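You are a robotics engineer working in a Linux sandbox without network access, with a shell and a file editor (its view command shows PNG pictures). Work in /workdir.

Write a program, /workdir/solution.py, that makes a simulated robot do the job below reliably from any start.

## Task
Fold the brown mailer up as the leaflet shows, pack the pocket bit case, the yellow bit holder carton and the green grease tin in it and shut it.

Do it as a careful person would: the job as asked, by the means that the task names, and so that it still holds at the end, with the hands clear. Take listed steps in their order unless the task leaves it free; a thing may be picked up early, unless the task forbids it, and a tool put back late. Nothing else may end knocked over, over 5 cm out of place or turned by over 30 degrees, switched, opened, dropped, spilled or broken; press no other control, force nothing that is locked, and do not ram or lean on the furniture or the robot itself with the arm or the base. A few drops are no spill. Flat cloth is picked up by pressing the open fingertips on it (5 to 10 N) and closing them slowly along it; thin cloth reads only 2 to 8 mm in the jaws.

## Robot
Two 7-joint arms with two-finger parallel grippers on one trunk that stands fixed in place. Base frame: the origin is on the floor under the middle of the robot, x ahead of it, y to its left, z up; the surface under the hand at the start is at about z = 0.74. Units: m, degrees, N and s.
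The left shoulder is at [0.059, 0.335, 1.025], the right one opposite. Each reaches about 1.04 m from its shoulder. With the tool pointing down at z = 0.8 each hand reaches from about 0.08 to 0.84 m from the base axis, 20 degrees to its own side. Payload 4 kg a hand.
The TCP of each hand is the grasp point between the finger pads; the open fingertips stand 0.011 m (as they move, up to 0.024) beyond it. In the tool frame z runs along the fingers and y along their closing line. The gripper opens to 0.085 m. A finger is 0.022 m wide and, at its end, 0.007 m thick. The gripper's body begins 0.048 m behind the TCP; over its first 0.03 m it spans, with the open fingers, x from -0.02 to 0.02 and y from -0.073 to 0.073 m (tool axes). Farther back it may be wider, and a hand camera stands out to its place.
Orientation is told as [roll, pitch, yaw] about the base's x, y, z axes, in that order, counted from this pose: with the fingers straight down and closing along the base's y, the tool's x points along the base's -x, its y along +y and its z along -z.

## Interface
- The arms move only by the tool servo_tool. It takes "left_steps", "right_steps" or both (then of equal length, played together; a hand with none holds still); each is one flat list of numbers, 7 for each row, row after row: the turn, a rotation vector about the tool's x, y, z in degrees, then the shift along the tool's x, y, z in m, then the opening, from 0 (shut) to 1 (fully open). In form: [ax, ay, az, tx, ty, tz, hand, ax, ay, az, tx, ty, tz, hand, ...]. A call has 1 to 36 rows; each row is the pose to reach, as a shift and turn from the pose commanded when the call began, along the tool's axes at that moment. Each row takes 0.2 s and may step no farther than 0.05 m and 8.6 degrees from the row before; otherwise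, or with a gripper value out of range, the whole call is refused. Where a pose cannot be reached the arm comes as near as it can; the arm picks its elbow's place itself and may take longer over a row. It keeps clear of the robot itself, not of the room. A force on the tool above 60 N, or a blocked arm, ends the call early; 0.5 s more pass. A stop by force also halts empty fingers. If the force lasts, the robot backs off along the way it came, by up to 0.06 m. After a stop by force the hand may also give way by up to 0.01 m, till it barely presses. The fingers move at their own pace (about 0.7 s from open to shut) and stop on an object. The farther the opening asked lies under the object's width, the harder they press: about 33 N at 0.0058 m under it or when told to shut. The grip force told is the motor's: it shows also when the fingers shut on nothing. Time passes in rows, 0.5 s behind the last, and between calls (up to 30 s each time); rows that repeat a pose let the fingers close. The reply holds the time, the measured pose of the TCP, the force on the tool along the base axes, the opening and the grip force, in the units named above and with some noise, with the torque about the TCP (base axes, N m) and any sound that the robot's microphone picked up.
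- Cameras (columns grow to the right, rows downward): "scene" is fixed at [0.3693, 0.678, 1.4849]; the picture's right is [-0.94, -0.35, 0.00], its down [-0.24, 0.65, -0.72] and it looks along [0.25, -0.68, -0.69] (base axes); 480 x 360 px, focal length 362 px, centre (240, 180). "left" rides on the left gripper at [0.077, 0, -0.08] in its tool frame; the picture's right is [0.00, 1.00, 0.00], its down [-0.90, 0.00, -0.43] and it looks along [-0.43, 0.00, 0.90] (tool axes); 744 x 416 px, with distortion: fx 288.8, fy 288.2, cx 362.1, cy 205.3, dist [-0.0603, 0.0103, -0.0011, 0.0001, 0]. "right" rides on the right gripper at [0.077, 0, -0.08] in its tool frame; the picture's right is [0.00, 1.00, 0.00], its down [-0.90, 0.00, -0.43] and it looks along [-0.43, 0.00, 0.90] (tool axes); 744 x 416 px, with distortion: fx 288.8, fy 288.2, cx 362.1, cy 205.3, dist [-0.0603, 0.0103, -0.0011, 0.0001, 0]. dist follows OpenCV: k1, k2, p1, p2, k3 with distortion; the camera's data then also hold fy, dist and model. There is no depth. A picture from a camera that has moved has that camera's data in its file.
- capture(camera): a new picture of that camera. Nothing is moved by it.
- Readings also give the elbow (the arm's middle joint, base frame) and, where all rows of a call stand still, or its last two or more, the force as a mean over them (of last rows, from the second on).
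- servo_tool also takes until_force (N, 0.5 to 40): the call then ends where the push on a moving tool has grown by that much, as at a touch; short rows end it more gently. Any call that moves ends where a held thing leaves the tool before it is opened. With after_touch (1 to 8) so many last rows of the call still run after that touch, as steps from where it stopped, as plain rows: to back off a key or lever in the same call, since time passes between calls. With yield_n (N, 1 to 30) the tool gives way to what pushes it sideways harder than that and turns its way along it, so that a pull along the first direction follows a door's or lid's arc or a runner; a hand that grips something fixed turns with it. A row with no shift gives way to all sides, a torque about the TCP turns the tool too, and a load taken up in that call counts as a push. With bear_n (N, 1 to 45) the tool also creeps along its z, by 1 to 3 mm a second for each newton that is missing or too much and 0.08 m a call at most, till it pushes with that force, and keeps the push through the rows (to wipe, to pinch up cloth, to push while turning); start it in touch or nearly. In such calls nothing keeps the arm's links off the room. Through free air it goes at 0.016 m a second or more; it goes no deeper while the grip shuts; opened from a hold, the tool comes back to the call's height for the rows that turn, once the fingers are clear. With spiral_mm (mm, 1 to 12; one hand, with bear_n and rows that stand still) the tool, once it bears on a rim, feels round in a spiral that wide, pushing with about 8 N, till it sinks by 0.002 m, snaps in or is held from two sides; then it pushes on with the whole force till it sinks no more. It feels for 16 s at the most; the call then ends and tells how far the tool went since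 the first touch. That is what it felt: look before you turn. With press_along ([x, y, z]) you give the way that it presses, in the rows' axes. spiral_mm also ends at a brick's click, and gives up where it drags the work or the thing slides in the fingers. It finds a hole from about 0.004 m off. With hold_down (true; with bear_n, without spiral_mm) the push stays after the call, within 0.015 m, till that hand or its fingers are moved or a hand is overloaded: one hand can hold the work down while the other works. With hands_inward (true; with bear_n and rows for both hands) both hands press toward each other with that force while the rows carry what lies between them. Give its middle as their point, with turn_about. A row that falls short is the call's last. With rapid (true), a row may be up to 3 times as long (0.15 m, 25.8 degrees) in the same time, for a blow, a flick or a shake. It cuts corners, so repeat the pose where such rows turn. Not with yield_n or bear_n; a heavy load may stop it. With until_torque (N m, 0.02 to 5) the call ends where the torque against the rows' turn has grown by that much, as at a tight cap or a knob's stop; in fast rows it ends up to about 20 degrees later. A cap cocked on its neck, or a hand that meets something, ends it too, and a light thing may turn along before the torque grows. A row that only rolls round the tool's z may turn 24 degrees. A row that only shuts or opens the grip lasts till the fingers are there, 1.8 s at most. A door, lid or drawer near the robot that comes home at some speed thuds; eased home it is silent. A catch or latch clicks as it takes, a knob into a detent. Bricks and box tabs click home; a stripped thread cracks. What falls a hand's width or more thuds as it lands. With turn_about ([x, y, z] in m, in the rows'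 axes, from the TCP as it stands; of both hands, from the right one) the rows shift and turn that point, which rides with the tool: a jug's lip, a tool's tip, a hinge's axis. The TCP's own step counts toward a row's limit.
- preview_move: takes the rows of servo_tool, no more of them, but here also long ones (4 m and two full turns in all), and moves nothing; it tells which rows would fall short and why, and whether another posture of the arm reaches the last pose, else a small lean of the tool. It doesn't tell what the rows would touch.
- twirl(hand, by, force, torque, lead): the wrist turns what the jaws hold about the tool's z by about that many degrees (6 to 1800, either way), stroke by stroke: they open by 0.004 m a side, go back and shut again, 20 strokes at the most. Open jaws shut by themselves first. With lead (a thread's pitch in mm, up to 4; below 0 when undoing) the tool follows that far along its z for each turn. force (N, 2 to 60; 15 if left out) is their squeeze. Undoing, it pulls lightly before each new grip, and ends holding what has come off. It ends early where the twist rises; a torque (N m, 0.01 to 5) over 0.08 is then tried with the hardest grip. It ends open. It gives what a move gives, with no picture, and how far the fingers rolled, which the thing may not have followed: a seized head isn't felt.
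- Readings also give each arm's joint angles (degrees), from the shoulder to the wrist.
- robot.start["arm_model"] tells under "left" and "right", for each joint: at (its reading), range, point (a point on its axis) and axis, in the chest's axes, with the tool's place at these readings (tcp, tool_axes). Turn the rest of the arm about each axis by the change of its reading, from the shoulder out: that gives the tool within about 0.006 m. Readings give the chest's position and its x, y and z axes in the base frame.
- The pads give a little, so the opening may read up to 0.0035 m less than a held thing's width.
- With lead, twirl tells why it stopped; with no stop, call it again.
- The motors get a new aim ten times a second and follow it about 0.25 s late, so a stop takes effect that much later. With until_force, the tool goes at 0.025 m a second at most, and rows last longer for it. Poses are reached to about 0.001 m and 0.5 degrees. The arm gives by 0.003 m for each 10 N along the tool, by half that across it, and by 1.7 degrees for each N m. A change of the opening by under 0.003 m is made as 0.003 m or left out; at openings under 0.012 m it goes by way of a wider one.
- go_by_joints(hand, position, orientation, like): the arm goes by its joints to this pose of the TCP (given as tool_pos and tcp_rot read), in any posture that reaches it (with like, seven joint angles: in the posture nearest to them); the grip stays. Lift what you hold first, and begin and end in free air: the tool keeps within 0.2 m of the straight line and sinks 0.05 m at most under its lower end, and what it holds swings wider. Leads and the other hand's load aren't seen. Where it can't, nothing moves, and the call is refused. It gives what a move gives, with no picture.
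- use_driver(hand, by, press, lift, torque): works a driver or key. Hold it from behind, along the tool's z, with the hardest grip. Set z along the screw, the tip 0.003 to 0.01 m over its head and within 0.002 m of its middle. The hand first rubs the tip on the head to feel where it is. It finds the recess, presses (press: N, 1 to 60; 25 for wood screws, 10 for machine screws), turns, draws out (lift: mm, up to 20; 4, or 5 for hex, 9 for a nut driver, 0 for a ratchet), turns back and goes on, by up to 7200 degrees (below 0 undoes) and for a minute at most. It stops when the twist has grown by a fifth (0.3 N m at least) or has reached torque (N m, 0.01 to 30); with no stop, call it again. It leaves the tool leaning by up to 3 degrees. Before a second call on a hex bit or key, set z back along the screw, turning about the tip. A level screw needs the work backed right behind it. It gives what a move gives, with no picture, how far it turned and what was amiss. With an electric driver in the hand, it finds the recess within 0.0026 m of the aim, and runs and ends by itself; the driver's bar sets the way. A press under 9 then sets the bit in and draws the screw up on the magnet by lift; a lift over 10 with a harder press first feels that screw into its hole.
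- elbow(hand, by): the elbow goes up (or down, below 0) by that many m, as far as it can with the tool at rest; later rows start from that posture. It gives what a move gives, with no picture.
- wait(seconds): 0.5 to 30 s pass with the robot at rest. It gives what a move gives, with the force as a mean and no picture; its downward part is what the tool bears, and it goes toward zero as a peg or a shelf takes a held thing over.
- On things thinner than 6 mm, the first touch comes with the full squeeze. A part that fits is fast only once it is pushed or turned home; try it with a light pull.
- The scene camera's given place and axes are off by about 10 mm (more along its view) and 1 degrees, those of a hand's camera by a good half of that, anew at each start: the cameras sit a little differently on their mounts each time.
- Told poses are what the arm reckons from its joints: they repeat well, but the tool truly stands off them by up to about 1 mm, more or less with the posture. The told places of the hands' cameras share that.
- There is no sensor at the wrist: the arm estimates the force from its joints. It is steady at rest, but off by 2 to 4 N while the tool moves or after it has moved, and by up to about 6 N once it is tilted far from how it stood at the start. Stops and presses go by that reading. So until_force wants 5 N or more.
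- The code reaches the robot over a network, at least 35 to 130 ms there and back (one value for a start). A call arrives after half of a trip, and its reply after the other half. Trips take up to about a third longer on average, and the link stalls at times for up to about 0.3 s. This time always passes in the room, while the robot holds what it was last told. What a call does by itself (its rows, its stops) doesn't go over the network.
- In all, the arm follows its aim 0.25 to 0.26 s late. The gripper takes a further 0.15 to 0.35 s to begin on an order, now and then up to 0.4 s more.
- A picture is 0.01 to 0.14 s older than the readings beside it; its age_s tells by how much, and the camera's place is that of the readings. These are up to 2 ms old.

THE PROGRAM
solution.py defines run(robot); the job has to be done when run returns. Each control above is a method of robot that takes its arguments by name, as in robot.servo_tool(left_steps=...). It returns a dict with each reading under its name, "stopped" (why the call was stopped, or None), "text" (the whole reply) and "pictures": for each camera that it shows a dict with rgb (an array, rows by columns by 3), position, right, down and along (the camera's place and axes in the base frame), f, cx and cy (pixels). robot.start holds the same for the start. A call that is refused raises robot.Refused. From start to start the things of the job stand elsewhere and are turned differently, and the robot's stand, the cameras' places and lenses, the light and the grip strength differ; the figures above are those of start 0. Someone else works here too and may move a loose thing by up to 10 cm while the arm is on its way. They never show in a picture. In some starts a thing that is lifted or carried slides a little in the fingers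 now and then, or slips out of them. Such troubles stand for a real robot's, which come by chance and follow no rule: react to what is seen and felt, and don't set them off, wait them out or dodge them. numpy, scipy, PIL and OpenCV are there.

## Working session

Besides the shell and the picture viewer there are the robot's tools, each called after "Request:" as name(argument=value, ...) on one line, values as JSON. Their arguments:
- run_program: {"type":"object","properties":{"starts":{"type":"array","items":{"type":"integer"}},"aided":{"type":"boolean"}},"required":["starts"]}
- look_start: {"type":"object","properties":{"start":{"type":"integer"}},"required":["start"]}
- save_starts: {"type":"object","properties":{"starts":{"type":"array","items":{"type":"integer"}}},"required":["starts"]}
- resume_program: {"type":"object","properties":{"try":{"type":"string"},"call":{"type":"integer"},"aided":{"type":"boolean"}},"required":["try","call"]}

Start 0 reads:
t: 0.0
left_tool_pos: [0.5084, 0.1935, 0.9855]
left_tcp_rot: [-0.1, 0.0, 0.1]
left_force: [0.0, 0.0, 0.0]
left_ft_torque: [0.0, 0.0, 0.0]
left_width: 0.0853
left_finger_force: 0.1
left_joint angles: [-12.4, 32.3, -47.7, 85.2, 24.3, 73.2, 142.0]
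left_elbow: [0.274, 0.385, 1.383]
right_tool_pos: [0.5021, -0.3002, 1.0144]
right_tcp_rot: [0.0, -0.1, 0.0]
right_force: [0.0, 0.0, 0.0]
right_ft_torque: [0.0, 0.0, 0.0]
right_width: 0.0853
right_finger_force: 0.0
right_joint angles: [-33.5, 31.9, -61.0, 86.6, 28.2, 78.1, 150.4]
right_elbow: [0.2369, -0.4571, 1.385]
chest position: [-0.0, 0.0, 1.0248]
chest axes: [[1.0, 0.0, 0.0], [0.0, 1.0, 0.0], [0.0, 0.0, 1.0]]
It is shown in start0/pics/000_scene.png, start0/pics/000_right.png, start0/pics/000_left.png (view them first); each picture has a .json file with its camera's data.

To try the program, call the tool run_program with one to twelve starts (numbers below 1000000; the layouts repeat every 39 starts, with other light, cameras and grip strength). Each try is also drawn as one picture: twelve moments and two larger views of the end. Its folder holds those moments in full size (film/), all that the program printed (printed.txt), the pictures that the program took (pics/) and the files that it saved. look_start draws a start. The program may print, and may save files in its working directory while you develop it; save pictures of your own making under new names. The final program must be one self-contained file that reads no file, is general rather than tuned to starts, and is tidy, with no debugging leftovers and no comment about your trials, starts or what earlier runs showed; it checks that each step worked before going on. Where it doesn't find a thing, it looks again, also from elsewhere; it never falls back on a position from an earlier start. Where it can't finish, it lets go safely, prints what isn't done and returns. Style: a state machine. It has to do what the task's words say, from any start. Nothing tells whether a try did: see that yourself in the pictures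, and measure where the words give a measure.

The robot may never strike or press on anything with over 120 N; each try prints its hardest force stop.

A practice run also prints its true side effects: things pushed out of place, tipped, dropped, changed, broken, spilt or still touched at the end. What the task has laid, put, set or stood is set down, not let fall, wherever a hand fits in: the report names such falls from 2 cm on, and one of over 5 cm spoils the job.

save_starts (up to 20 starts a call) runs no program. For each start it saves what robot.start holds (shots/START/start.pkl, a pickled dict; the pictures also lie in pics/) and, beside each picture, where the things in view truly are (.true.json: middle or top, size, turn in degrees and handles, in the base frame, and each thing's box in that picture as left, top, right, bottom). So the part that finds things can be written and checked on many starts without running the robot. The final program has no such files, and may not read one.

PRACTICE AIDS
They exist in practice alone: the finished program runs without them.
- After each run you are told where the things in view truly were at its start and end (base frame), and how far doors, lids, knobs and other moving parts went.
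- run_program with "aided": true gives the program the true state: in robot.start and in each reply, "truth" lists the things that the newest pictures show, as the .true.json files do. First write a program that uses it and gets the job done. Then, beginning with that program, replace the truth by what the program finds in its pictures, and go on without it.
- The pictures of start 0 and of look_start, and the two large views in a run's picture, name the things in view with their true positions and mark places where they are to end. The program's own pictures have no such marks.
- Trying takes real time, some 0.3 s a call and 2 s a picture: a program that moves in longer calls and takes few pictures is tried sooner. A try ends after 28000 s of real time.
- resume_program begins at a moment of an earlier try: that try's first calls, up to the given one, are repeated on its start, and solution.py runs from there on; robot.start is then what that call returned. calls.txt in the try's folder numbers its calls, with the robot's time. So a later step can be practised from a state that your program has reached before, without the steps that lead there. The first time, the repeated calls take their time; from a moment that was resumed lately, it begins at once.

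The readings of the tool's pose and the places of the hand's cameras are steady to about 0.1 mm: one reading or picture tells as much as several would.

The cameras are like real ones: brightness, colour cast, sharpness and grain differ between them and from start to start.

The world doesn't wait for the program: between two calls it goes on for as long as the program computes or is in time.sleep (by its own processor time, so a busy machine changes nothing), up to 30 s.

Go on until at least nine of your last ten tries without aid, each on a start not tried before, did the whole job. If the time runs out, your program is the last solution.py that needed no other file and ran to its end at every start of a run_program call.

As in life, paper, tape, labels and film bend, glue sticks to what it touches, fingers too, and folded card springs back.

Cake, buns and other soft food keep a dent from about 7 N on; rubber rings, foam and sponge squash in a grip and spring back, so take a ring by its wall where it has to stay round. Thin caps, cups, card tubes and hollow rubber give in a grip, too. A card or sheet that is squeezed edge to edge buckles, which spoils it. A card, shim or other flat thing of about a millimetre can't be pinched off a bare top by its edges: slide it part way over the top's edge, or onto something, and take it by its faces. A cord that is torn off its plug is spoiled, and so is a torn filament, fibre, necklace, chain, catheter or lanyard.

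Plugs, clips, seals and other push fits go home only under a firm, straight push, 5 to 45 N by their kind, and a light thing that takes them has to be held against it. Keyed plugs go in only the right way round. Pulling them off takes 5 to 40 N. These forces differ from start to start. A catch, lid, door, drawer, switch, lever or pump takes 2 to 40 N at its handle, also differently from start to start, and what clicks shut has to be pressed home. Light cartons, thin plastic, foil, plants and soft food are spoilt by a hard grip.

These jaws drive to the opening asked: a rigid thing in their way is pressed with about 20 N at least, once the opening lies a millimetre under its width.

```bash
cd /workdir; ls -laR . | head -50; cat start0/pics/*.json; nproc; free -g; python3 -c "import numpy, scipy, cv2, PIL; print(numpy.__version__, scipy.__version__, cv2.__version__, PIL.__version__)"; python3 --version
```

```text
.:
total 16
drwxr-xr-x  4 agent agent 4096 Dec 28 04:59 .
drwxr-xr-x 22 root  root  4096 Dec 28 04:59 ..
drwxr-xr-x  2 agent agent 4096 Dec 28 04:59 pics
drwxr-xr-x  3 agent agent 4096 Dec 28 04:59 start0

./pics:
total 8
drwxr-xr-x 2 agent agent 4096 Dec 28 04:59 .
drwxr-xr-x 4 agent agent 4096 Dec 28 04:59 ..

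./start0:
total 12
drwxr-xr-x 3 agent agent 4096 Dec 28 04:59 .
drwxr-xr-x 4 agent agent 4096 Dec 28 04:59 ..
drwxr-xr-x 2 agent agent 4096 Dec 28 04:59 pics

./start0/pics:
total 1140
drwxr-xr-x 2 agent agent   4096 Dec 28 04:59 .
drwxr-xr-x 3 agent agent   4096 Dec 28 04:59 ..
-rw-r--r-- 1 agent agent    276 Jan  1  1970 000_left.json
-rw-r--r-- 1 agent agent 452679 Jan  1  1970 000_left.png
-rw-r--r-- 1 agent agent    274 Jan  1  1970 000_right.json
-rw-r--r-- 1 agent agent 407143 Jan  1  1970 000_right.png
-rw-r--r-- 1 agent agent    198 Jan  1  1970 000_scene.json
-rw-r--r-- 1 agent agent 281789 Jan  1  1970 000_scene.png
{"position": [0.4314, 0.1934, 1.0651], "right": [-0.0013, 1.0, -0.0008], "down": [0.9027, 0.0015, 0.4302], "along": [0.4302, -0.0001, -0.9027], "f": 288.8, "cx": 362.1, "cy": 205.3, "fy": 288.2, "dist": [-0.0603, 0.0103, -0.0011, 0.0001, 0], "model": "radial", "age_s": 0.035}{"position": [0.4254, -0.3009, 1.0947], "right": [-0.0009, 1.0, 0.0006], "down": [0.9022, 0.0005, 0.4311], "along": [0.4311, 0.001, -0.9022], "f": 288.8, "cx": 362.1, "cy": 205.3, "fy": 288.2, "dist": [-0.0603, 0.0103, -0.0011, 0.0001, 0], "model": "radial", "age_s": 0.026}{"position": [0.3693, 0.678, 1.4849], "right": [-0.9364, -0.3509, 0.0], "down": [-0.2424, 0.6468, -0.7231], "along": [0.2538, -0.6771, -0.6908], "f": 361.6, "cx": 240.0, "cy": 180.0, "age_s": 0.087}2
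               total        used        free      shared  buff/cache   available
Mem:               3           0           3           0           0           3
Swap:              0           0           0
2.3.5 1.16.1 4.12.0 12.3.0
Python 3.13.15
```

View /workdir/start0/pics/000_scene.png

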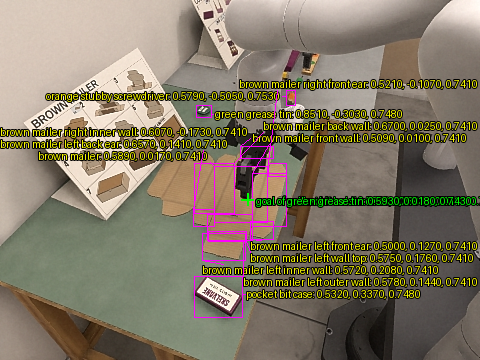

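View /workdir/start0/pics/000_left.png

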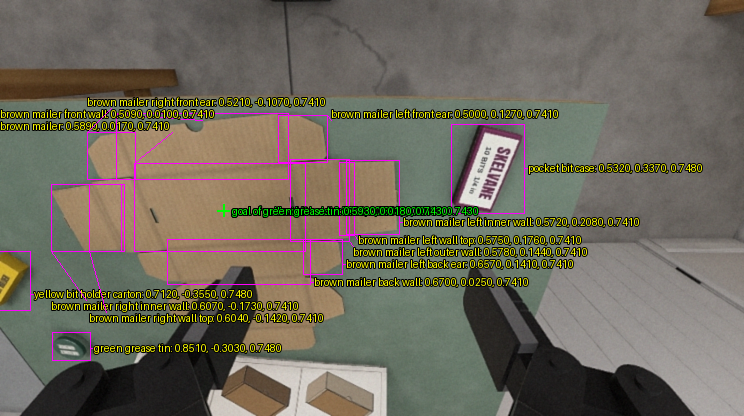

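View /workdir/start0/pics/000_right.png

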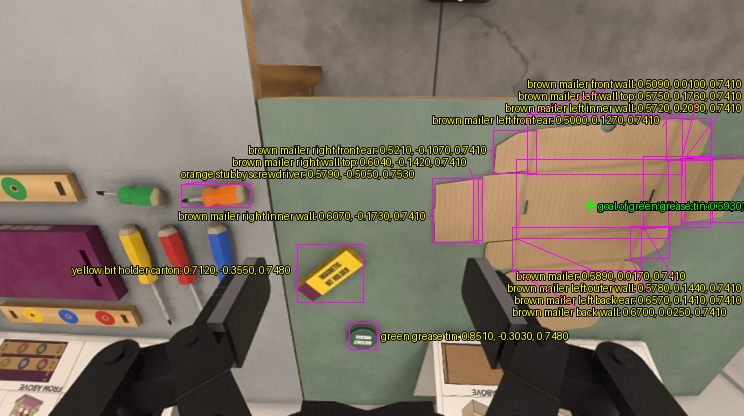

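Request:
save_starts(starts=[0,1,2,3,4,5,6,7,8,9,10,11,12,13,14,15,16,17,18,19])

```text
shots/0: start.pkl, pics/000_scene.true.json, pics/000_right.true.json, pics/000_left.true.json
shots/1: start.pkl, pics/000_scene.true.json, pics/000_right.true.json, pics/000_left.true.json
shots/2: start.pkl, pics/000_scene.true.json, pics/000_right.true.json, pics/000_left.true.json
shots/3: start.pkl, pics/000_scene.true.json, pics/000_right.true.json, pics/000_left.true.json
shots/4: start.pkl, pics/000_scene.true.json, pics/000_right.true.json, pics/000_left.true.json
shots/5: start.pkl, pics/000_scene.true.json, pics/000_right.true.json, pics/000_left.true.json
shots/6: start.pkl, pics/000_scene.true.json, pics/000_right.true.json, pics/000_left.true.json
shots/7: start.pkl, pics/000_scene.true.json, pics/000_right.true.json, pics/000_left.true.json
shots/8: start.pkl, pics/000_scene.true.json, pics/000_right.true.json, pics/000_left.true.json
shots/9: start.pkl, pics/000_scene.true.json, pics/000_right.true.json, pics/000_left.true.json
shots/10: start.pkl, pics/000_scene.true.json, pics/000_right.true.json, pics/000_left.true.json
shots/11: start.pkl, pics/000_scene.true.json, pics/000_right.true.json, pics/000_left.true.json
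shots/12: start.pkl, pics/000_scene.true.json, pics/000_right.true.json, pics/000_left.true.json
shots/13: start.pkl, pics/000_scene.true.json, pics/000_right.true.json, pics/000_left.true.json
shots/14: start.pkl, pics/000_scene.true.json, pics/000_right.true.json, pics/000_left.true.json
shots/15: start.pkl, pics/000_scene.true.json, pics/000_right.true.json, pics/000_left.true.json
shots/16: start.pkl, pics/000_scene.true.json, pics/000_right.true.json, pics/000_left.true.json
shots/17: start.pkl, pics/000_scene.true.json, pics/000_right.true.json, pics/000_left.true.json
shots/18: start.pkl, pics/000_scene.true.json, pics/000_right.true.json, pics/000_left.true.json
shots/19: start.pkl, pics/000_scene.true.json, pics/000_right.true.json, pics/000_left.true.json
```

```bash
cd /workdir; ls -R shots/0; cat shots/0/pics/000_left.true.json; echo; python3 -c "
import pickle
d=pickle.load(open('shots/0/start.pkl','rb'))
for k,v in d.items():
    if k=='pictures':
        for c,p in v.items(): print(c,{a:(b.shape if hasattr(b,'shape') else b) for a,b in p.items()})
    else: print(k,':',v)
"
```

```text
shots/0:
pics
start.pkl

shots/0/pics:
000_left.json
000_left.png
000_left.true.json
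000_right.json
000_right.png
000_right.true.json
000_scene.json
000_scene.png
000_scene.true.json
{"time_s": 0.0, "things": [{"name": "brown mailer", "centre": [0.589, 0.017, 0.741], "size": [0.196, 0.103, 0.003], "yaw": -85.0, "tilt": 0, "foot_top_z": [0.74, 0.743], "box": [134, 163, 305, 251]}, {"name": "pocket bit case", "centre": [0.532, 0.337, 0.748], "size": [0.096, 0.048, 0.017], "yaw": -11.0, "tilt": 0, "foot_top_z": [0.74, 0.757], "box": [451, 124, 524, 213]}, {"name": "brown mailer inside", "top": [0.593, 0.018, 0.743], "size": [0.152, 0.076], "yaw": -85.0}, {"name": "yellow bit holder carton", "centre": [0.712, -0.355, 0.748], "size": [0.11, 0.036, 0.016], "yaw": 133.0, "tilt": 0, "foot_top_z": [0.74, 0.756], "box": [-27, 251, 30, 310]}, {"name": "green grease tin", "centre": [0.851, -0.303, 0.748], "size": [0.051, 0.051, 0.016], "yaw": -95.0, "tilt": 0, "foot_top_z": [0.74, 0.756], "box": [52, 332, 90, 360]}, {"name": "brown mailer left inner wall", "centre": [0.572, 0.208, 0.741], "handles": [[0.57, 0.229, 0.741]], "moves": "turns", "axis": [1.0, 0.09, 0.0], "pivot": [0.574, 0.18, 0.741], "now": -0.0, "shut_open": [90.0, 0.0], "box": [346, 160, 399, 234]}, {"name": "brown mailer left front ear", "centre": [0.5, 0.127, 0.741], "handles": [[0.502, 0.144, 0.741]], "moves": "turns", "axis": [1.0, 0.09, 0.0], "pivot": [0.5, 0.104, 0.741], "now": -0.0, "shut_open": [90.0, 0.0], "box": [278, 115, 327, 162]}, {"name": "brown mailer left wall top", "centre": [0.575, 0.176, 0.741], "moves": "turns", "axis": [1.0, 0.09, 0.0], "pivot": [0.575, 0.173, 0.741], "now": -0.0, "shut_open": [90.0, 0.0], "box": [339, 162, 354, 235]}, {"name": "brown mailer left outer wall", "centre": [0.578, 0.144, 0.741], "moves": "turns", "axis": [1.0, 0.09, 0.0], "pivot": [0.58, 0.115, 0.741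], "now": -0.0, "shut_open": [90.0, 0.0], "box": [290, 159, 349, 241]}, {"name": "brown mailer left back ear", "centre": [0.657, 0.141, 0.741], "handles": [[0.652, 0.158, 0.741]], "moves": "turns", "axis": [1.0, 0.09, 0.0], "pivot": [0.662, 0.119, 0.741], "now": 0.0, "shut_open": [90.0, 0.0], "box": [303, 239, 342, 274]}, {"name": "brown mailer front wall", "centre": [0.509, 0.01, 0.741], "moves": "turns", "axis": [-0.09, 1.0, 0.0], "pivot": [0.538, 0.013, 0.741], "now": 0.0, "shut_open": [90.0, 0.0], "box": [116, 113, 288, 179]}, {"name": "brown mailer right inner wall", "centre": [0.607, -0.173, 0.741], "handles": [[0.609, -0.194, 0.741]], "moves": "turns", "axis": [-1.0, -0.09, 0.0], "pivot": [0.604, -0.145, 0.741], "now": -0.0, "shut_open": [90.0, 0.0], "box": [51, 184, 121, 251]}, {"name": "orange stubby screwdriver", "centre": [0.579, -0.505, 0.753], "size": [0.029, 0.025, 0.096], "yaw": 7.0, "tilt": 90, "foot_top_z": [0.74, 0.765]}, {"name": "brown mailer right wall top", "centre": [0.604, -0.142, 0.741], "moves": "turns", "axis": [-1.0, -0.09, 0.0], "pivot": [0.604, -0.138, 0.741], "now": -0.0, "shut_open": [90.0, 0.0], "box": [89, 184, 124, 251]}, {"name": "brown mailer right front ear", "centre": [0.521, -0.107, 0.741], "handles": [[0.527, -0.123, 0.741]], "moves": "turns", "axis": [-1.0, -0.09, 0.0], "pivot": [0.517, -0.085, 0.741], "now": -0.0, "shut_open": [90.0, 0.0], "box": [87, 132, 135, 179]}, {"name": "brown mailer back wall", "centre": [0.67, 0.025, 0.741], "moves": "turns", "axis": [0.09, -1.0, 0.0], "pivot": [0.641, 0.022, 0.741], "now": -0.0, "shut_open": [90.0, 0.0], "box": [167, 239, 310, 284]}]}
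stopped : None
text : t: 0.0
left_tool_pos: [0.5084, 0.1935, 0.9855]
left_tcp_rot: [-0.1, 0.0, 0.1]
left_force: [0.0, 0.0, 0.0]
left_ft_torque: [0.0, 0.0, 0.0]
left_width: 0.0853
left_finger_force: 0.1
left_joint angles: [-12.4, 32.3, -47.7, 85.2, 24.3, 73.2, 142.0]
left_elbow: [0.274, 0.385, 1.383]
right_tool_pos: [0.5021, -0.3002, 1.0144]
right_tcp_rot: [0.0, -0.1, 0.0]
right_force: [0.0, 0.0, 0.0]
right_ft_torque: [0.0, 0.0, 0.0]
right_width: 0.0853
right_finger_force: 0.0
right_joint angles: [-33.5, 31.9, -61.0, 86.6, 28.2, 78.1, 150.4]
right_elbow: [0.2369, -0.4571, 1.385]
chest position: [-0.0, 0.0, 1.0248]
chest axes: [[1.0, 0.0, 0.0], [0.0, 1.0, 0.0], [0.0, 0.0, 1.0]]
t : 0.0
left_tool_pos : [0.5084, 0.1935, 0.9855]
left_tcp_rot : [-0.1, 0.0, 0.1]
left_force : [0.0, 0.0, 0.0]
left_ft_torque : [0.0, 0.0, 0.0]
left_width : 0.0853
left_finger_force : 0.1
left_joint angles : [-12.4, 32.3, -47.7, 85.2, 24.3, 73.2, 142.0]
left_elbow : [0.274, 0.385, 1.383]
right_tool_pos : [0.5021, -0.3002, 1.0144]
right_tcp_rot : [0.0, -0.1, 0.0]
right_force : [0.0, 0.0, 0.0]
right_ft_torque : [0.0, 0.0, 0.0]
right_width : 0.0853
right_finger_force : 0.0
right_joint angles : [-33.5, 31.9, -61.0, 86.6, 28.2, 78.1, 150.4]
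right_elbow : [0.2369, -0.4571, 1.385]
chest position : [-0.0, 0.0, 1.0248]
chest axes : [[1.0, 0.0, 0.0], [0.0, 1.0, 0.0], [0.0, 0.0, 1.0]]
scene {'position': (3,), 'right': (3,), 'down': (3,), 'along': (3,), 'f': 361.6, 'cx': 240.0, 'cy': 180.0, 'age_s': 0.087, 'rgb': (360, 480, 3)}
right {'position': (3,), 'right': (3,), 'down': (3,), 'along': (3,), 'f': 288.8, 'cx': 362.1, 'cy': 205.3, 'fy': 288.2, 'dist': (5,), 'model': 'radial', 'age_s': 0.026, 'rgb': (416, 744, 3)}
left {'position': (3,), 'right': (3,), 'down': (3,), 'along': (3,), 'f': 288.8, 'cx': 362.1, 'cy': 205.3, 'fy': 288.2, 'dist': (5,), 'model': 'radial', 'age_s': 0.035, 'rgb': (416, 744, 3)}
arm_model : {'left': {'at': [-12.36, 32.3, -47.68, 85.2, 24.3, 73.19, 142.03], 'range': [[-175.0, 175.0], [-126.0, 126.0], [-175.0, 175.0], [2.0, 145.0], [-175.0, 175.0], [-117.0, 117.0], [-175.0, 175.0]], 'point': [[0.06, 0.33, -0.1284], [0.0589, 0.3352, 0.0], [0.1673, 0.3655, 0.1778], [0.2741, 0.3846, 0.3582], [0.4286, 0.2568, 0.3007], [0.5085, 0.1943, 0.2703], [0.5085, 0.1939, 0.1028]], 'axis': [[0.0, 0.0, -1.0], [-0.2141, 0.9768, 0.0], [0.5219, 0.1144, 0.8453], [0.4663, 0.7915, -0.395], [0.7555, -0.5887, -0.2877], [0.6144, 0.789, -0.001], [0.0006, -0.0017, -1.0]], 'slides': [False, False, False, False, False, False, False], 'tcp': [0.5086, 0.1937, -0.0392], 'tool_axes': [[-1.0, -0.001, -0.0006], [-0.001, 1.0, -0.0017], [0.0006, -0.0017, -1.0]]}, 'right': {'at': [-33.55, 31.89, -61.02, 86.56, 28.24, 78.14, 150.43], 'range': [[-175.0, 175.0], [-126.0, 126.0], [-175.0, 175.0], [2.0, 145.0], [-175.0, 175.0], [-117.0, 117.0], [-175.0, 175.0]], 'point': [[0.06, -0.33, -0.1284], [0.057, -0.3345, 0.0], [0.1461, -0.4012, 0.1786], [0.2365, -0.4574, 0.3602], [0.4117, -0.3515, 0.3205], [0.5018, -0.3002, 0.2989], [0.5019, -0.3001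, 0.1314]], 'axis': [[0.0, 0.0, 1.0], [0.5526, 0.8334, 0.0], [-0.4403, 0.2919, -0.8491], [-0.3512, 0.8143, 0.4621], [-0.8513, -0.4832, 0.2046], [-0.4939, 0.8695, -0.0012], [-0.0015, 0.0006, 1.0]], 'slides': [False, False, False, False, False, False, False], 'tcp': [0.5022, -0.3002, -0.0106], 'tool_axes': [[-1.0, -0.0004, -0.0015], [-0.0004, 1.0, -0.0006], [0.0015, -0.0006, -1.0]]}}
```

Request:
save_starts(starts=[20,21,22,23,24,25,26,27,28,29,30,31,32,33,34,35,36,37,38])

```text
shots/20: start.pkl, pics/000_scene.true.json, pics/000_right.true.json, pics/000_left.true.json
shots/21: start.pkl, pics/000_scene.true.json, pics/000_right.true.json, pics/000_left.true.json
shots/22: start.pkl, pics/000_scene.true.json, pics/000_right.true.json, pics/000_left.true.json
shots/23: start.pkl, pics/000_scene.true.json, pics/000_right.true.json, pics/000_left.true.json
shots/24: start.pkl, pics/000_scene.true.json, pics/000_right.true.json, pics/000_left.true.json
shots/25: start.pkl, pics/000_scene.true.json, pics/000_right.true.json, pics/000_left.true.json
shots/26: start.pkl, pics/000_scene.true.json, pics/000_right.true.json, pics/000_left.true.json
shots/27: start.pkl, pics/000_scene.true.json, pics/000_right.true.json, pics/000_left.true.json
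shots/28: start.pkl, pics/000_scene.true.json, pics/000_right.true.json, pics/000_left.true.json
shots/29: start.pkl, pics/000_scene.true.json, pics/000_right.true.json, pics/000_left.true.json
shots/30: start.pkl, pics/000_scene.true.json, pics/000_right.true.json, pics/000_left.true.json
shots/31: start.pkl, pics/000_scene.true.json, pics/000_right.true.json, pics/000_left.true.json
shots/32: start.pkl, pics/000_scene.true.json, pics/000_right.true.json, pics/000_left.true.json
shots/33: start.pkl, pics/000_scene.true.json, pics/000_right.true.json, pics/000_left.true.json
shots/34: start.pkl, pics/000_scene.true.json, pics/000_right.true.json, pics/000_left.true.json
shots/35: start.pkl, pics/000_scene.true.json, pics/000_right.true.json, pics/000_left.true.json
shots/36: start.pkl, pics/000_scene.true.json, pics/000_right.true.json, pics/000_left.true.json
shots/37: start.pkl, pics/000_scene.true.json, pics/000_right.true.json, pics/000_left.true.json
shots/38: start.pkl, pics/000_scene.true.json, pics/000_right.true.json, pics/000_left.true.json
```

```bash
cd /workdir; mkdir -p dev view; cat > dev/sheet.py <<'E'
import pickle, numpy as np, cv2, sys
def load(s): return pickle.load(open(f'/workdir/shots/{s}/start.pkl','rb'))
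for k in range(0,39,12):
    ims=[]
    for s in range(k,k+12):
        if s<39:
            im=load(s)['pictures']['scene']['rgb'][:,:,::-1].copy()
            cv2.putText(im,str(s),(5,25),0,0.9,(0,0,255),2)
        else: im=np.zeros((360,480,3),np.uint8)
        ims.append(im)
    cv2.imwrite(f'view/scene_{k}.png',np.vstack([np.hstack(ims[i:i+4]) for i in range(0,12,4)]))
E
python3 dev/sheet.py
python3 - <<'E'
import json,glob
for s in range(39):
    th={}
    for f in glob.glob(f'/workdir/shots/{s}/pics/*.true.json'):
        for t in json.load(open(f))['things']: th[t['name']]=t
    print(s, end=' ')
    for n,t in th.items():
        if 'moves' in t: continue
        print('  |',n,t.get('centre',t.get('top')),t['size'],t['yaw'],end='\n')
E
```

```text
0   | brown mailer [0.589, 0.017, 0.741] [0.196, 0.103, 0.003] -85.0
  | pocket bit case [0.532, 0.337, 0.748] [0.096, 0.048, 0.017] -11.0
  | brown mailer inside [0.593, 0.018, 0.743] [0.152, 0.076] -85.0
  | yellow bit holder carton [0.712, -0.355, 0.748] [0.11, 0.036, 0.016] 133.0
  | green grease tin [0.851, -0.303, 0.748] [0.051, 0.051, 0.016] -95.0
  | orange stubby screwdriver [0.579, -0.505, 0.753] [0.029, 0.025, 0.096] 7.0
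1   | brown mailer [0.518, -0.03, 0.741] [0.196, 0.103, 0.003] -65.0
  | pocket bit case [0.543, 0.299, 0.748] [0.096, 0.048, 0.017] 88.0
  | brown mailer inside [0.522, -0.029, 0.743] [0.152, 0.076] -65.0
  | yellow bit holder carton [0.51, -0.333, 0.748] [0.11, 0.036, 0.016] -147.0
  | green grease tin [0.74, -0.332, 0.748] [0.051, 0.051, 0.016] 51.0
2   | brown mailer [0.545, 0.002, 0.741] [0.196, 0.103, 0.003] -91.0
  | pocket bit case [0.517, 0.359, 0.748] [0.096, 0.048, 0.017] -120.0
  | brown mailer inside [0.549, 0.002, 0.743] [0.152, 0.076] -91.0
  | yellow bit holder carton [0.738, -0.197, 0.748] [0.11, 0.036, 0.016] -112.0
  | green grease tin [0.467, -0.307, 0.748] [0.051, 0.051, 0.016] -146.0
  | orange stubby screwdriver [0.529, -0.505, 0.753] [0.029, 0.025, 0.096] 7.0
  | blue screwdriver [0.67, -0.515, 0.753] [0.029, 0.025, 0.2] 88.0
3   | brown mailer [0.6, 0.086, 0.741] [0.196, 0.103, 0.003] -82.0
  | pocket bit case [0.603, 0.362, 0.748] [0.096, 0.048, 0.017] -171.0
  | brown mailer inside [0.604, 0.087, 0.743] [0.152, 0.076] -82.0
  | yellow bit holder carton [0.787, -0.091, 0.748] [0.11, 0.036, 0.016] 10.0
  | green grease tin [0.511, -0.199, 0.748] [0.051, 0.051, 0.016] -178.0
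4   | brown mailer [0.613, 0.048, 0.741] [0.196, 0.103, 0.003] 66.0
  | pocket bit case [0.52, 0.367, 0.748] [0.096, 0.048, 0.017] -51.0
  | brown mailer inside [0.609, 0.05, 0.743] [0.152, 0.076] 66.0
  | yellow bit holder carton [0.609, -0.33, 0.748] [0.11, 0.036, 0.016] -135.0
  | green grease tin [0.738, -0.187, 0.748] [0.051, 0.051, 0.016] 145.0
  | orange stubby screwdriver [0.529, -0.505, 0.753] [0.029, 0.025, 0.096] 7.0
5   | brown mailer [0.537, 0.025, 0.741] [0.196, 0.103, 0.003] -88.0
  | pocket bit case [0.727, 0.31, 0.748] [0.096, 0.048, 0.017] -113.0
  | brown mailer inside [0.541, 0.026, 0.743] [0.152, 0.076] -88.0
  | yellow bit holder carton [0.484, -0.296, 0.748] [0.11, 0.036, 0.016] -2.0
  | green grease tin [0.755, -0.185, 0.748] [0.051, 0.051, 0.016] -97.0
  | orange stubby screwdriver [0.529, -0.505, 0.753] [0.029, 0.025, 0.096] 7.0
6   | brown mailer [0.54, 0.036, 0.741] [0.196, 0.103, 0.003] -69.0
  | pocket bit case [0.666, 0.309, 0.748] [0.096, 0.048, 0.017] 174.0
  | brown mailer inside [0.544, 0.037, 0.743] [0.152, 0.076] -69.0
  | yellow bit holder carton [0.559, -0.302, 0.748] [0.11, 0.036, 0.016] 168.0
  | green grease tin [0.717, -0.313, 0.748] [0.051, 0.051, 0.016] 19.0
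7   | brown mailer [0.528, -0.025, 0.741] [0.196, 0.103, 0.003] -59.0
  | pocket bit case [0.481, 0.35, 0.748] [0.096, 0.048, 0.017] 48.0
  | brown mailer inside [0.532, -0.023, 0.743] [0.152, 0.076] -59.0
  | yellow bit holder carton [0.533, -0.306, 0.748] [0.11, 0.036, 0.016] 83.0
  | green grease tin [0.721, -0.25, 0.748] [0.051, 0.051, 0.016] -40.0
8   | brown mailer [0.487, 0.011, 0.741] [0.196, 0.103, 0.003] -96.0
  | pocket bit case [0.698, 0.327, 0.748] [0.096, 0.048, 0.017] -133.0
  | brown mailer inside [0.491, 0.011, 0.743] [0.152, 0.076] -96.0
  | yellow bit holder carton [0.599, -0.297, 0.748] [0.11, 0.036, 0.016] -45.0
  | green grease tin [0.699, -0.191, 0.748] [0.051, 0.051, 0.016] 157.0
9   | brown mailer [0.596, 0.027, 0.741] [0.196, 0.103, 0.003] -67.0
  | pocket bit case [0.536, 0.338, 0.748] [0.096, 0.048, 0.017] 154.0
  | brown mailer inside [0.6, 0.029, 0.743] [0.152, 0.076] -67.0
  | yellow bit holder carton [0.552, -0.26, 0.748] [0.11, 0.036, 0.016] -108.0
  | green grease tin [0.661, -0.268, 0.748] [0.051, 0.051, 0.016] 104.0
10   | brown mailer [0.559, 0.102, 0.741] [0.196, 0.103, 0.003] -85.0
  | pocket bit case [0.672, 0.423, 0.748] [0.096, 0.048, 0.017] 100.0
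  | brown mailer inside [0.563, 0.102, 0.743] [0.152, 0.076] -85.0
  | yellow bit holder carton [0.616, -0.202, 0.748] [0.11, 0.036, 0.016] -21.0
  | green grease tin [0.796, -0.104, 0.748] [0.051, 0.051, 0.016] 64.0
11   | brown mailer [0.566, -0.179, 0.741] [0.196, 0.103, 0.003] -61.0
  | pocket bit case [0.524, 0.261, 0.748] [0.096, 0.048, 0.017] -80.0
  | brown mailer inside [0.57, -0.177, 0.743] [0.152, 0.076] -61.0
  | yellow bit holder carton [0.584, -0.463, 0.748] [0.11, 0.036, 0.016] 142.0
  | green grease tin [0.777, -0.351, 0.748] [0.051, 0.051, 0.016] -39.0
  | orange stubby screwdriver [0.529, -0.605, 0.753] [0.029, 0.025, 0.096] 7.0
12   | brown mailer [0.591, 0.038, 0.741] [0.196, 0.103, 0.003] -83.0
  | pocket bit case [0.758, 0.31, 0.748] [0.096, 0.048, 0.017] -80.0
  | brown mailer inside [0.595, 0.039, 0.743] [0.152, 0.076] -83.0
  | yellow bit holder carton [0.646, -0.274, 0.748] [0.11, 0.036, 0.016] -76.0
  | green grease tin [0.767, -0.281, 0.748] [0.051, 0.051, 0.016] -132.0
  | orange stubby screwdriver [0.579, -0.455, 0.753] [0.029, 0.025, 0.096] 7.0
13   | brown mailer [0.55, 0.04, 0.741] [0.196, 0.103, 0.003] -81.0
  | pocket bit case [0.592, 0.375, 0.748] [0.096, 0.048, 0.017] -179.0
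  | brown mailer inside [0.554, 0.04, 0.743] [0.152, 0.076] -81.0
  | yellow bit holder carton [0.815, -0.342, 0.748] [0.11, 0.036, 0.016] 114.0
  | green grease tin [0.601, -0.365, 0.748] [0.051, 0.051, 0.016] 153.0
14   | brown mailer [0.552, -0.058, 0.741] [0.196, 0.103, 0.003] -85.0
  | pocket bit case [0.562, 0.26, 0.748] [0.096, 0.048, 0.017] 103.0
  | brown mailer inside [0.556, -0.058, 0.743] [0.152, 0.076] -85.0
  | yellow bit holder carton [0.587, -0.373, 0.748] [0.11, 0.036, 0.016] 147.0
  | green grease tin [0.729, -0.263, 0.748] [0.051, 0.051, 0.016] 164.0
  | orange stubby screwdriver [0.579, -0.555, 0.753] [0.029, 0.025, 0.096] 7.0
15   | brown mailer [0.477, -0.059, 0.741] [0.196, 0.103, 0.003] -109.0
  | pocket bit case [0.637, 0.154, 0.748] [0.096, 0.048, 0.017] -140.0
  | brown mailer inside [0.481, -0.06, 0.743] [0.152, 0.076] -109.0
  | yellow bit holder carton [0.409, -0.379, 0.748] [0.11, 0.036, 0.016] 91.0
  | green grease tin [0.761, -0.406, 0.748] [0.051, 0.051, 0.016] -32.0
16   | brown mailer [0.507, -0.052, 0.741] [0.196, 0.103, 0.003] -101.0
  | pocket bit case [0.491, 0.334, 0.748] [0.096, 0.048, 0.017] 90.0
  | brown mailer inside [0.511, -0.053, 0.743] [0.152, 0.076] -101.0
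  | yellow bit holder carton [0.615, -0.307, 0.748] [0.11, 0.036, 0.016] 94.0
  | green grease tin [0.519, -0.36, 0.748] [0.051, 0.051, 0.016] -40.0
17   | brown mailer [0.561, -0.005, 0.741] [0.196, 0.103, 0.003] -85.0
  | pocket bit case [0.553, 0.295, 0.748] [0.096, 0.048, 0.017] -106.0
  | brown mailer inside [0.565, -0.005, 0.743] [0.152, 0.076] -85.0
  | yellow bit holder carton [0.646, -0.331, 0.748] [0.11, 0.036, 0.016] -7.0
  | green grease tin [0.764, -0.207, 0.748] [0.051, 0.051, 0.016] 141.0
18   | brown mailer [0.565, -0.001, 0.741] [0.196, 0.103, 0.003] -88.0
  | pocket bit case [0.661, 0.268, 0.748] [0.096, 0.048, 0.017] -138.0
  | brown mailer inside [0.569, -0.001, 0.743] [0.152, 0.076] -88.0
  | yellow bit holder carton [0.727, -0.207, 0.748] [0.11, 0.036, 0.016] 121.0
  | green grease tin [0.448, -0.244, 0.748] [0.051, 0.051, 0.016] 160.0
19   | brown mailer [0.612, 0.033, 0.741] [0.196, 0.103, 0.003] -116.0
  | pocket bit case [0.725, 0.349, 0.748] [0.096, 0.048, 0.017] -151.0
  | brown mailer inside [0.615, 0.031, 0.743] [0.152, 0.076] -116.0
  | yellow bit holder carton [0.557, -0.316, 0.748] [0.11, 0.036, 0.016] -92.0
  | green grease tin [0.783, -0.285, 0.748] [0.051, 0.051, 0.016] -19.0
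20   | brown mailer [0.522, 0.084, 0.741] [0.196, 0.103, 0.003] -121.0
  | pocket bit case [0.548, 0.38, 0.748] [0.096, 0.048, 0.017] 115.0
  | brown mailer inside [0.525, 0.082, 0.743] [0.152, 0.076] -121.0
  | yellow bit holder carton [0.504, -0.263, 0.748] [0.11, 0.036, 0.016] 60.0
  | green grease tin [0.737, -0.205, 0.748] [0.051, 0.051, 0.016] -95.0
21   | brown mailer [0.56, -0.155, 0.741] [0.196, 0.103, 0.003] -55.0
  | pocket bit case [0.636, 0.235, 0.748] [0.096, 0.048, 0.017] 68.0
  | brown mailer inside [0.563, -0.153, 0.743] [0.152, 0.076] -55.0
  | yellow bit holder carton [0.498, -0.438, 0.748] [0.11, 0.036, 0.016] 19.0
  | green grease tin [0.679, -0.448, 0.748] [0.051, 0.051, 0.016] 48.0
  | orange stubby screwdriver [0.529, -0.605, 0.753] [0.029, 0.025, 0.096] 7.0
  | blue screwdriver [0.67, -0.615, 0.753] [0.029, 0.025, 0.2] 88.0
  | green stubby screwdriver [0.526, -0.725, 0.753] [0.029, 0.025, 0.096] -5.0
  | red screwdriver [0.675, -0.68, 0.753] [0.029, 0.025, 0.2] 94.0
  | yellow screwdriver [0.675, -0.745, 0.753] [0.029, 0.025, 0.2] 91.0
22   | brown mailer [0.541, -0.007, 0.741] [0.196, 0.103, 0.003] -106.0
  | pocket bit case [0.654, 0.299, 0.748] [0.096, 0.048, 0.017] 17.0
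  | brown mailer inside [0.545, -0.008, 0.743] [0.152, 0.076] -106.0
  | yellow bit holder carton [0.497, -0.328, 0.748] [0.11, 0.036, 0.016] -71.0
  | green grease tin [0.611, -0.317, 0.748] [0.051, 0.051, 0.016] -60.0
23   | brown mailer [0.567, -0.032, 0.741] [0.196, 0.103, 0.003] -121.0
  | pocket bit case [0.619, 0.332, 0.748] [0.096, 0.048, 0.017] -62.0
  | brown mailer inside [0.571, -0.035, 0.743] [0.152, 0.076] -121.0
  | yellow bit holder carton [0.63, -0.345, 0.748] [0.11, 0.036, 0.016] 155.0
  | green grease tin [0.755, -0.304, 0.748] [0.051, 0.051, 0.016] 172.0
  | orange stubby screwdriver [0.529, -0.505, 0.753] [0.029, 0.025, 0.096] 7.0
24   | brown mailer [0.568, 0.092, 0.741] [0.196, 0.103, 0.003] -74.0
  | pocket bit case [0.564, 0.428, 0.748] [0.096, 0.048, 0.017] -127.0
  | brown mailer inside [0.571, 0.093, 0.743] [0.152, 0.076] -74.0
  | yellow bit holder carton [0.621, -0.258, 0.748] [0.11, 0.036, 0.016] 114.0
  | green grease tin [0.713, -0.138, 0.748] [0.051, 0.051, 0.016] -170.0
25   | brown mailer [0.436, 0.014, 0.741] [0.196, 0.103, 0.003] -73.0
  | pocket bit case [0.535, 0.298, 0.748] [0.096, 0.048, 0.017] 149.0
  | brown mailer inside [0.44, 0.016, 0.743] [0.152, 0.076] -73.0
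  | yellow bit holder carton [0.545, -0.322, 0.748] [0.11, 0.036, 0.016] 8.0
  | green grease tin [0.646, -0.394, 0.748] [0.051, 0.051, 0.016] -87.0
26   | brown mailer [0.5, 0.03, 0.741] [0.196, 0.103, 0.003] -88.0
  | pocket bit case [0.667, 0.373, 0.748] [0.096, 0.048, 0.017] -52.0
  | brown mailer inside [0.504, 0.031, 0.743] [0.152, 0.076] -88.0
  | yellow bit holder carton [0.664, -0.362, 0.748] [0.11, 0.036, 0.016] 24.0
  | green grease tin [0.552, -0.239, 0.748] [0.051, 0.051, 0.016] 79.0
27   | brown mailer [0.382, -0.081, 0.741] [0.196, 0.103, 0.003] -91.0
  | pocket bit case [0.579, 0.225, 0.748] [0.096, 0.048, 0.017] -9.0
  | brown mailer inside [0.386, -0.081, 0.743] [0.152, 0.076] -91.0
  | yellow bit holder carton [0.512, -0.303, 0.748] [0.11, 0.036, 0.016] -73.0
  | green grease tin [0.733, -0.273, 0.748] [0.051, 0.051, 0.016] 128.0
28   | brown mailer [0.601, 0.041, 0.741] [0.196, 0.103, 0.003] -55.0
  | pocket bit case [0.747, 0.391, 0.748] [0.096, 0.048, 0.017] 105.0
  | brown mailer inside [0.604, 0.044, 0.743] [0.152, 0.076] -55.0
  | yellow bit holder carton [0.621, -0.301, 0.748] [0.11, 0.036, 0.016] -37.0
  | green grease tin [0.738, -0.249, 0.748] [0.051, 0.051, 0.016] 107.0
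29   | brown mailer [0.5, -0.129, 0.741] [0.196, 0.103, 0.003] -92.0
  | pocket bit case [0.476, 0.257, 0.748] [0.096, 0.048, 0.017] 87.0
  | brown mailer inside [0.504, -0.129, 0.743] [0.152, 0.076] -92.0
  | yellow bit holder carton [0.688, -0.422, 0.748] [0.11, 0.036, 0.016] -46.0
  | green grease tin [0.592, -0.36, 0.748] [0.051, 0.051, 0.016] -176.0
30   | brown mailer [0.564, -0.047, 0.741] [0.196, 0.103, 0.003] -103.0
  | pocket bit case [0.574, 0.228, 0.748] [0.096, 0.048, 0.017] 47.0
  | brown mailer inside [0.567, -0.048, 0.743] [0.152, 0.076] -103.0
  | yellow bit holder carton [0.579, -0.354, 0.748] [0.11, 0.036, 0.016] -136.0
  | green grease tin [0.797, -0.341, 0.748] [0.051, 0.051, 0.016] -44.0
31   | brown mailer [0.616, 0.098, 0.741] [0.196, 0.103, 0.003] -73.0
  | pocket bit case [0.568, 0.466, 0.748] [0.096, 0.048, 0.017] -94.0
  | brown mailer inside [0.619, 0.1, 0.743] [0.152, 0.076] -73.0
  | yellow bit holder carton [0.74, -0.226, 0.748] [0.11, 0.036, 0.016] -27.0
  | green grease tin [0.804, -0.071, 0.748] [0.051, 0.051, 0.016] 131.0
  | orange stubby screwdriver [0.579, -0.405, 0.753] [0.029, 0.025, 0.096] 7.0
32   | brown mailer [0.519, 0.031, 0.741] [0.196, 0.103, 0.003] -114.0
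  | pocket bit case [0.554, 0.34, 0.748] [0.096, 0.048, 0.017] -179.0
  | brown mailer inside [0.523, 0.029, 0.743] [0.152, 0.076] -114.0
  | yellow bit holder carton [0.686, -0.237, 0.748] [0.11, 0.036, 0.016] -132.0
  | green grease tin [0.785, -0.255, 0.748] [0.051, 0.051, 0.016] -2.0
33   | brown mailer [0.539, 0.001, 0.741] [0.196, 0.103, 0.003] -91.0
  | pocket bit case [0.474, 0.387, 0.748] [0.096, 0.048, 0.017] 57.0
  | brown mailer inside [0.543, 0.001, 0.743] [0.152, 0.076] -91.0
  | yellow bit holder carton [0.748, -0.261, 0.748] [0.11, 0.036, 0.016] -99.0
  | green grease tin [0.495, -0.348, 0.748] [0.051, 0.051, 0.016] 132.0
34   | brown mailer [0.572, -0.107, 0.741] [0.196, 0.103, 0.003] -56.0
  | pocket bit case [0.502, 0.328, 0.748] [0.096, 0.048, 0.017] -112.0
  | brown mailer inside [0.575, -0.104, 0.743] [0.152, 0.076] -56.0
  | yellow bit holder carton [0.596, -0.344, 0.748] [0.11, 0.036, 0.016] 123.0
  | green grease tin [0.779, -0.251, 0.748] [0.051, 0.051, 0.016] 56.0
  | orange stubby screwdriver [0.529, -0.505, 0.753] [0.029, 0.025, 0.096] 7.0
35   | brown mailer [0.584, 0.04, 0.741] [0.196, 0.103, 0.003] -53.0
  | pocket bit case [0.59, 0.293, 0.748] [0.096, 0.048, 0.017] -69.0
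  | brown mailer inside [0.587, 0.042, 0.743] [0.152, 0.076] -53.0
  | yellow bit holder carton [0.502, -0.297, 0.748] [0.11, 0.036, 0.016] -148.0
  | green grease tin [0.631, -0.256, 0.748] [0.051, 0.051, 0.016] 112.0
36   | brown mailer [0.531, 0.046, 0.741] [0.196, 0.103, 0.003] -92.0
  | pocket bit case [0.741, 0.287, 0.748] [0.096, 0.048, 0.017] -41.0
  | brown mailer inside [0.535, 0.045, 0.743] [0.152, 0.076] -92.0
  | yellow bit holder carton [0.556, -0.264, 0.748] [0.11, 0.036, 0.016] -71.0
  | green grease tin [0.683, -0.202, 0.748] [0.051, 0.051, 0.016] -87.0
37   | brown mailer [0.566, -0.029, 0.741] [0.196, 0.103, 0.003] -118.0
  | pocket bit case [0.569, 0.277, 0.748] [0.096, 0.048, 0.017] 166.0
  | brown mailer inside [0.57, -0.031, 0.743] [0.152, 0.076] -118.0
  | yellow bit holder carton [0.91, -0.333, 0.748] [0.11, 0.036, 0.016] -52.0
  | green grease tin [0.677, -0.316, 0.748] [0.051, 0.051, 0.016] -67.0
38   | brown mailer [0.582, 0.008, 0.741] [0.196, 0.103, 0.003] -116.0
  | pocket bit case [0.517, 0.292, 0.748] [0.096, 0.048, 0.017] -84.0
  | brown mailer inside [0.586, 0.006, 0.743] [0.152, 0.076] -116.0
  | yellow bit holder carton [0.616, -0.349, 0.748] [0.11, 0.036, 0.016] 74.0
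  | green grease tin [0.753, -0.324, 0.748] [0.051, 0.051, 0.016] 157.0
```

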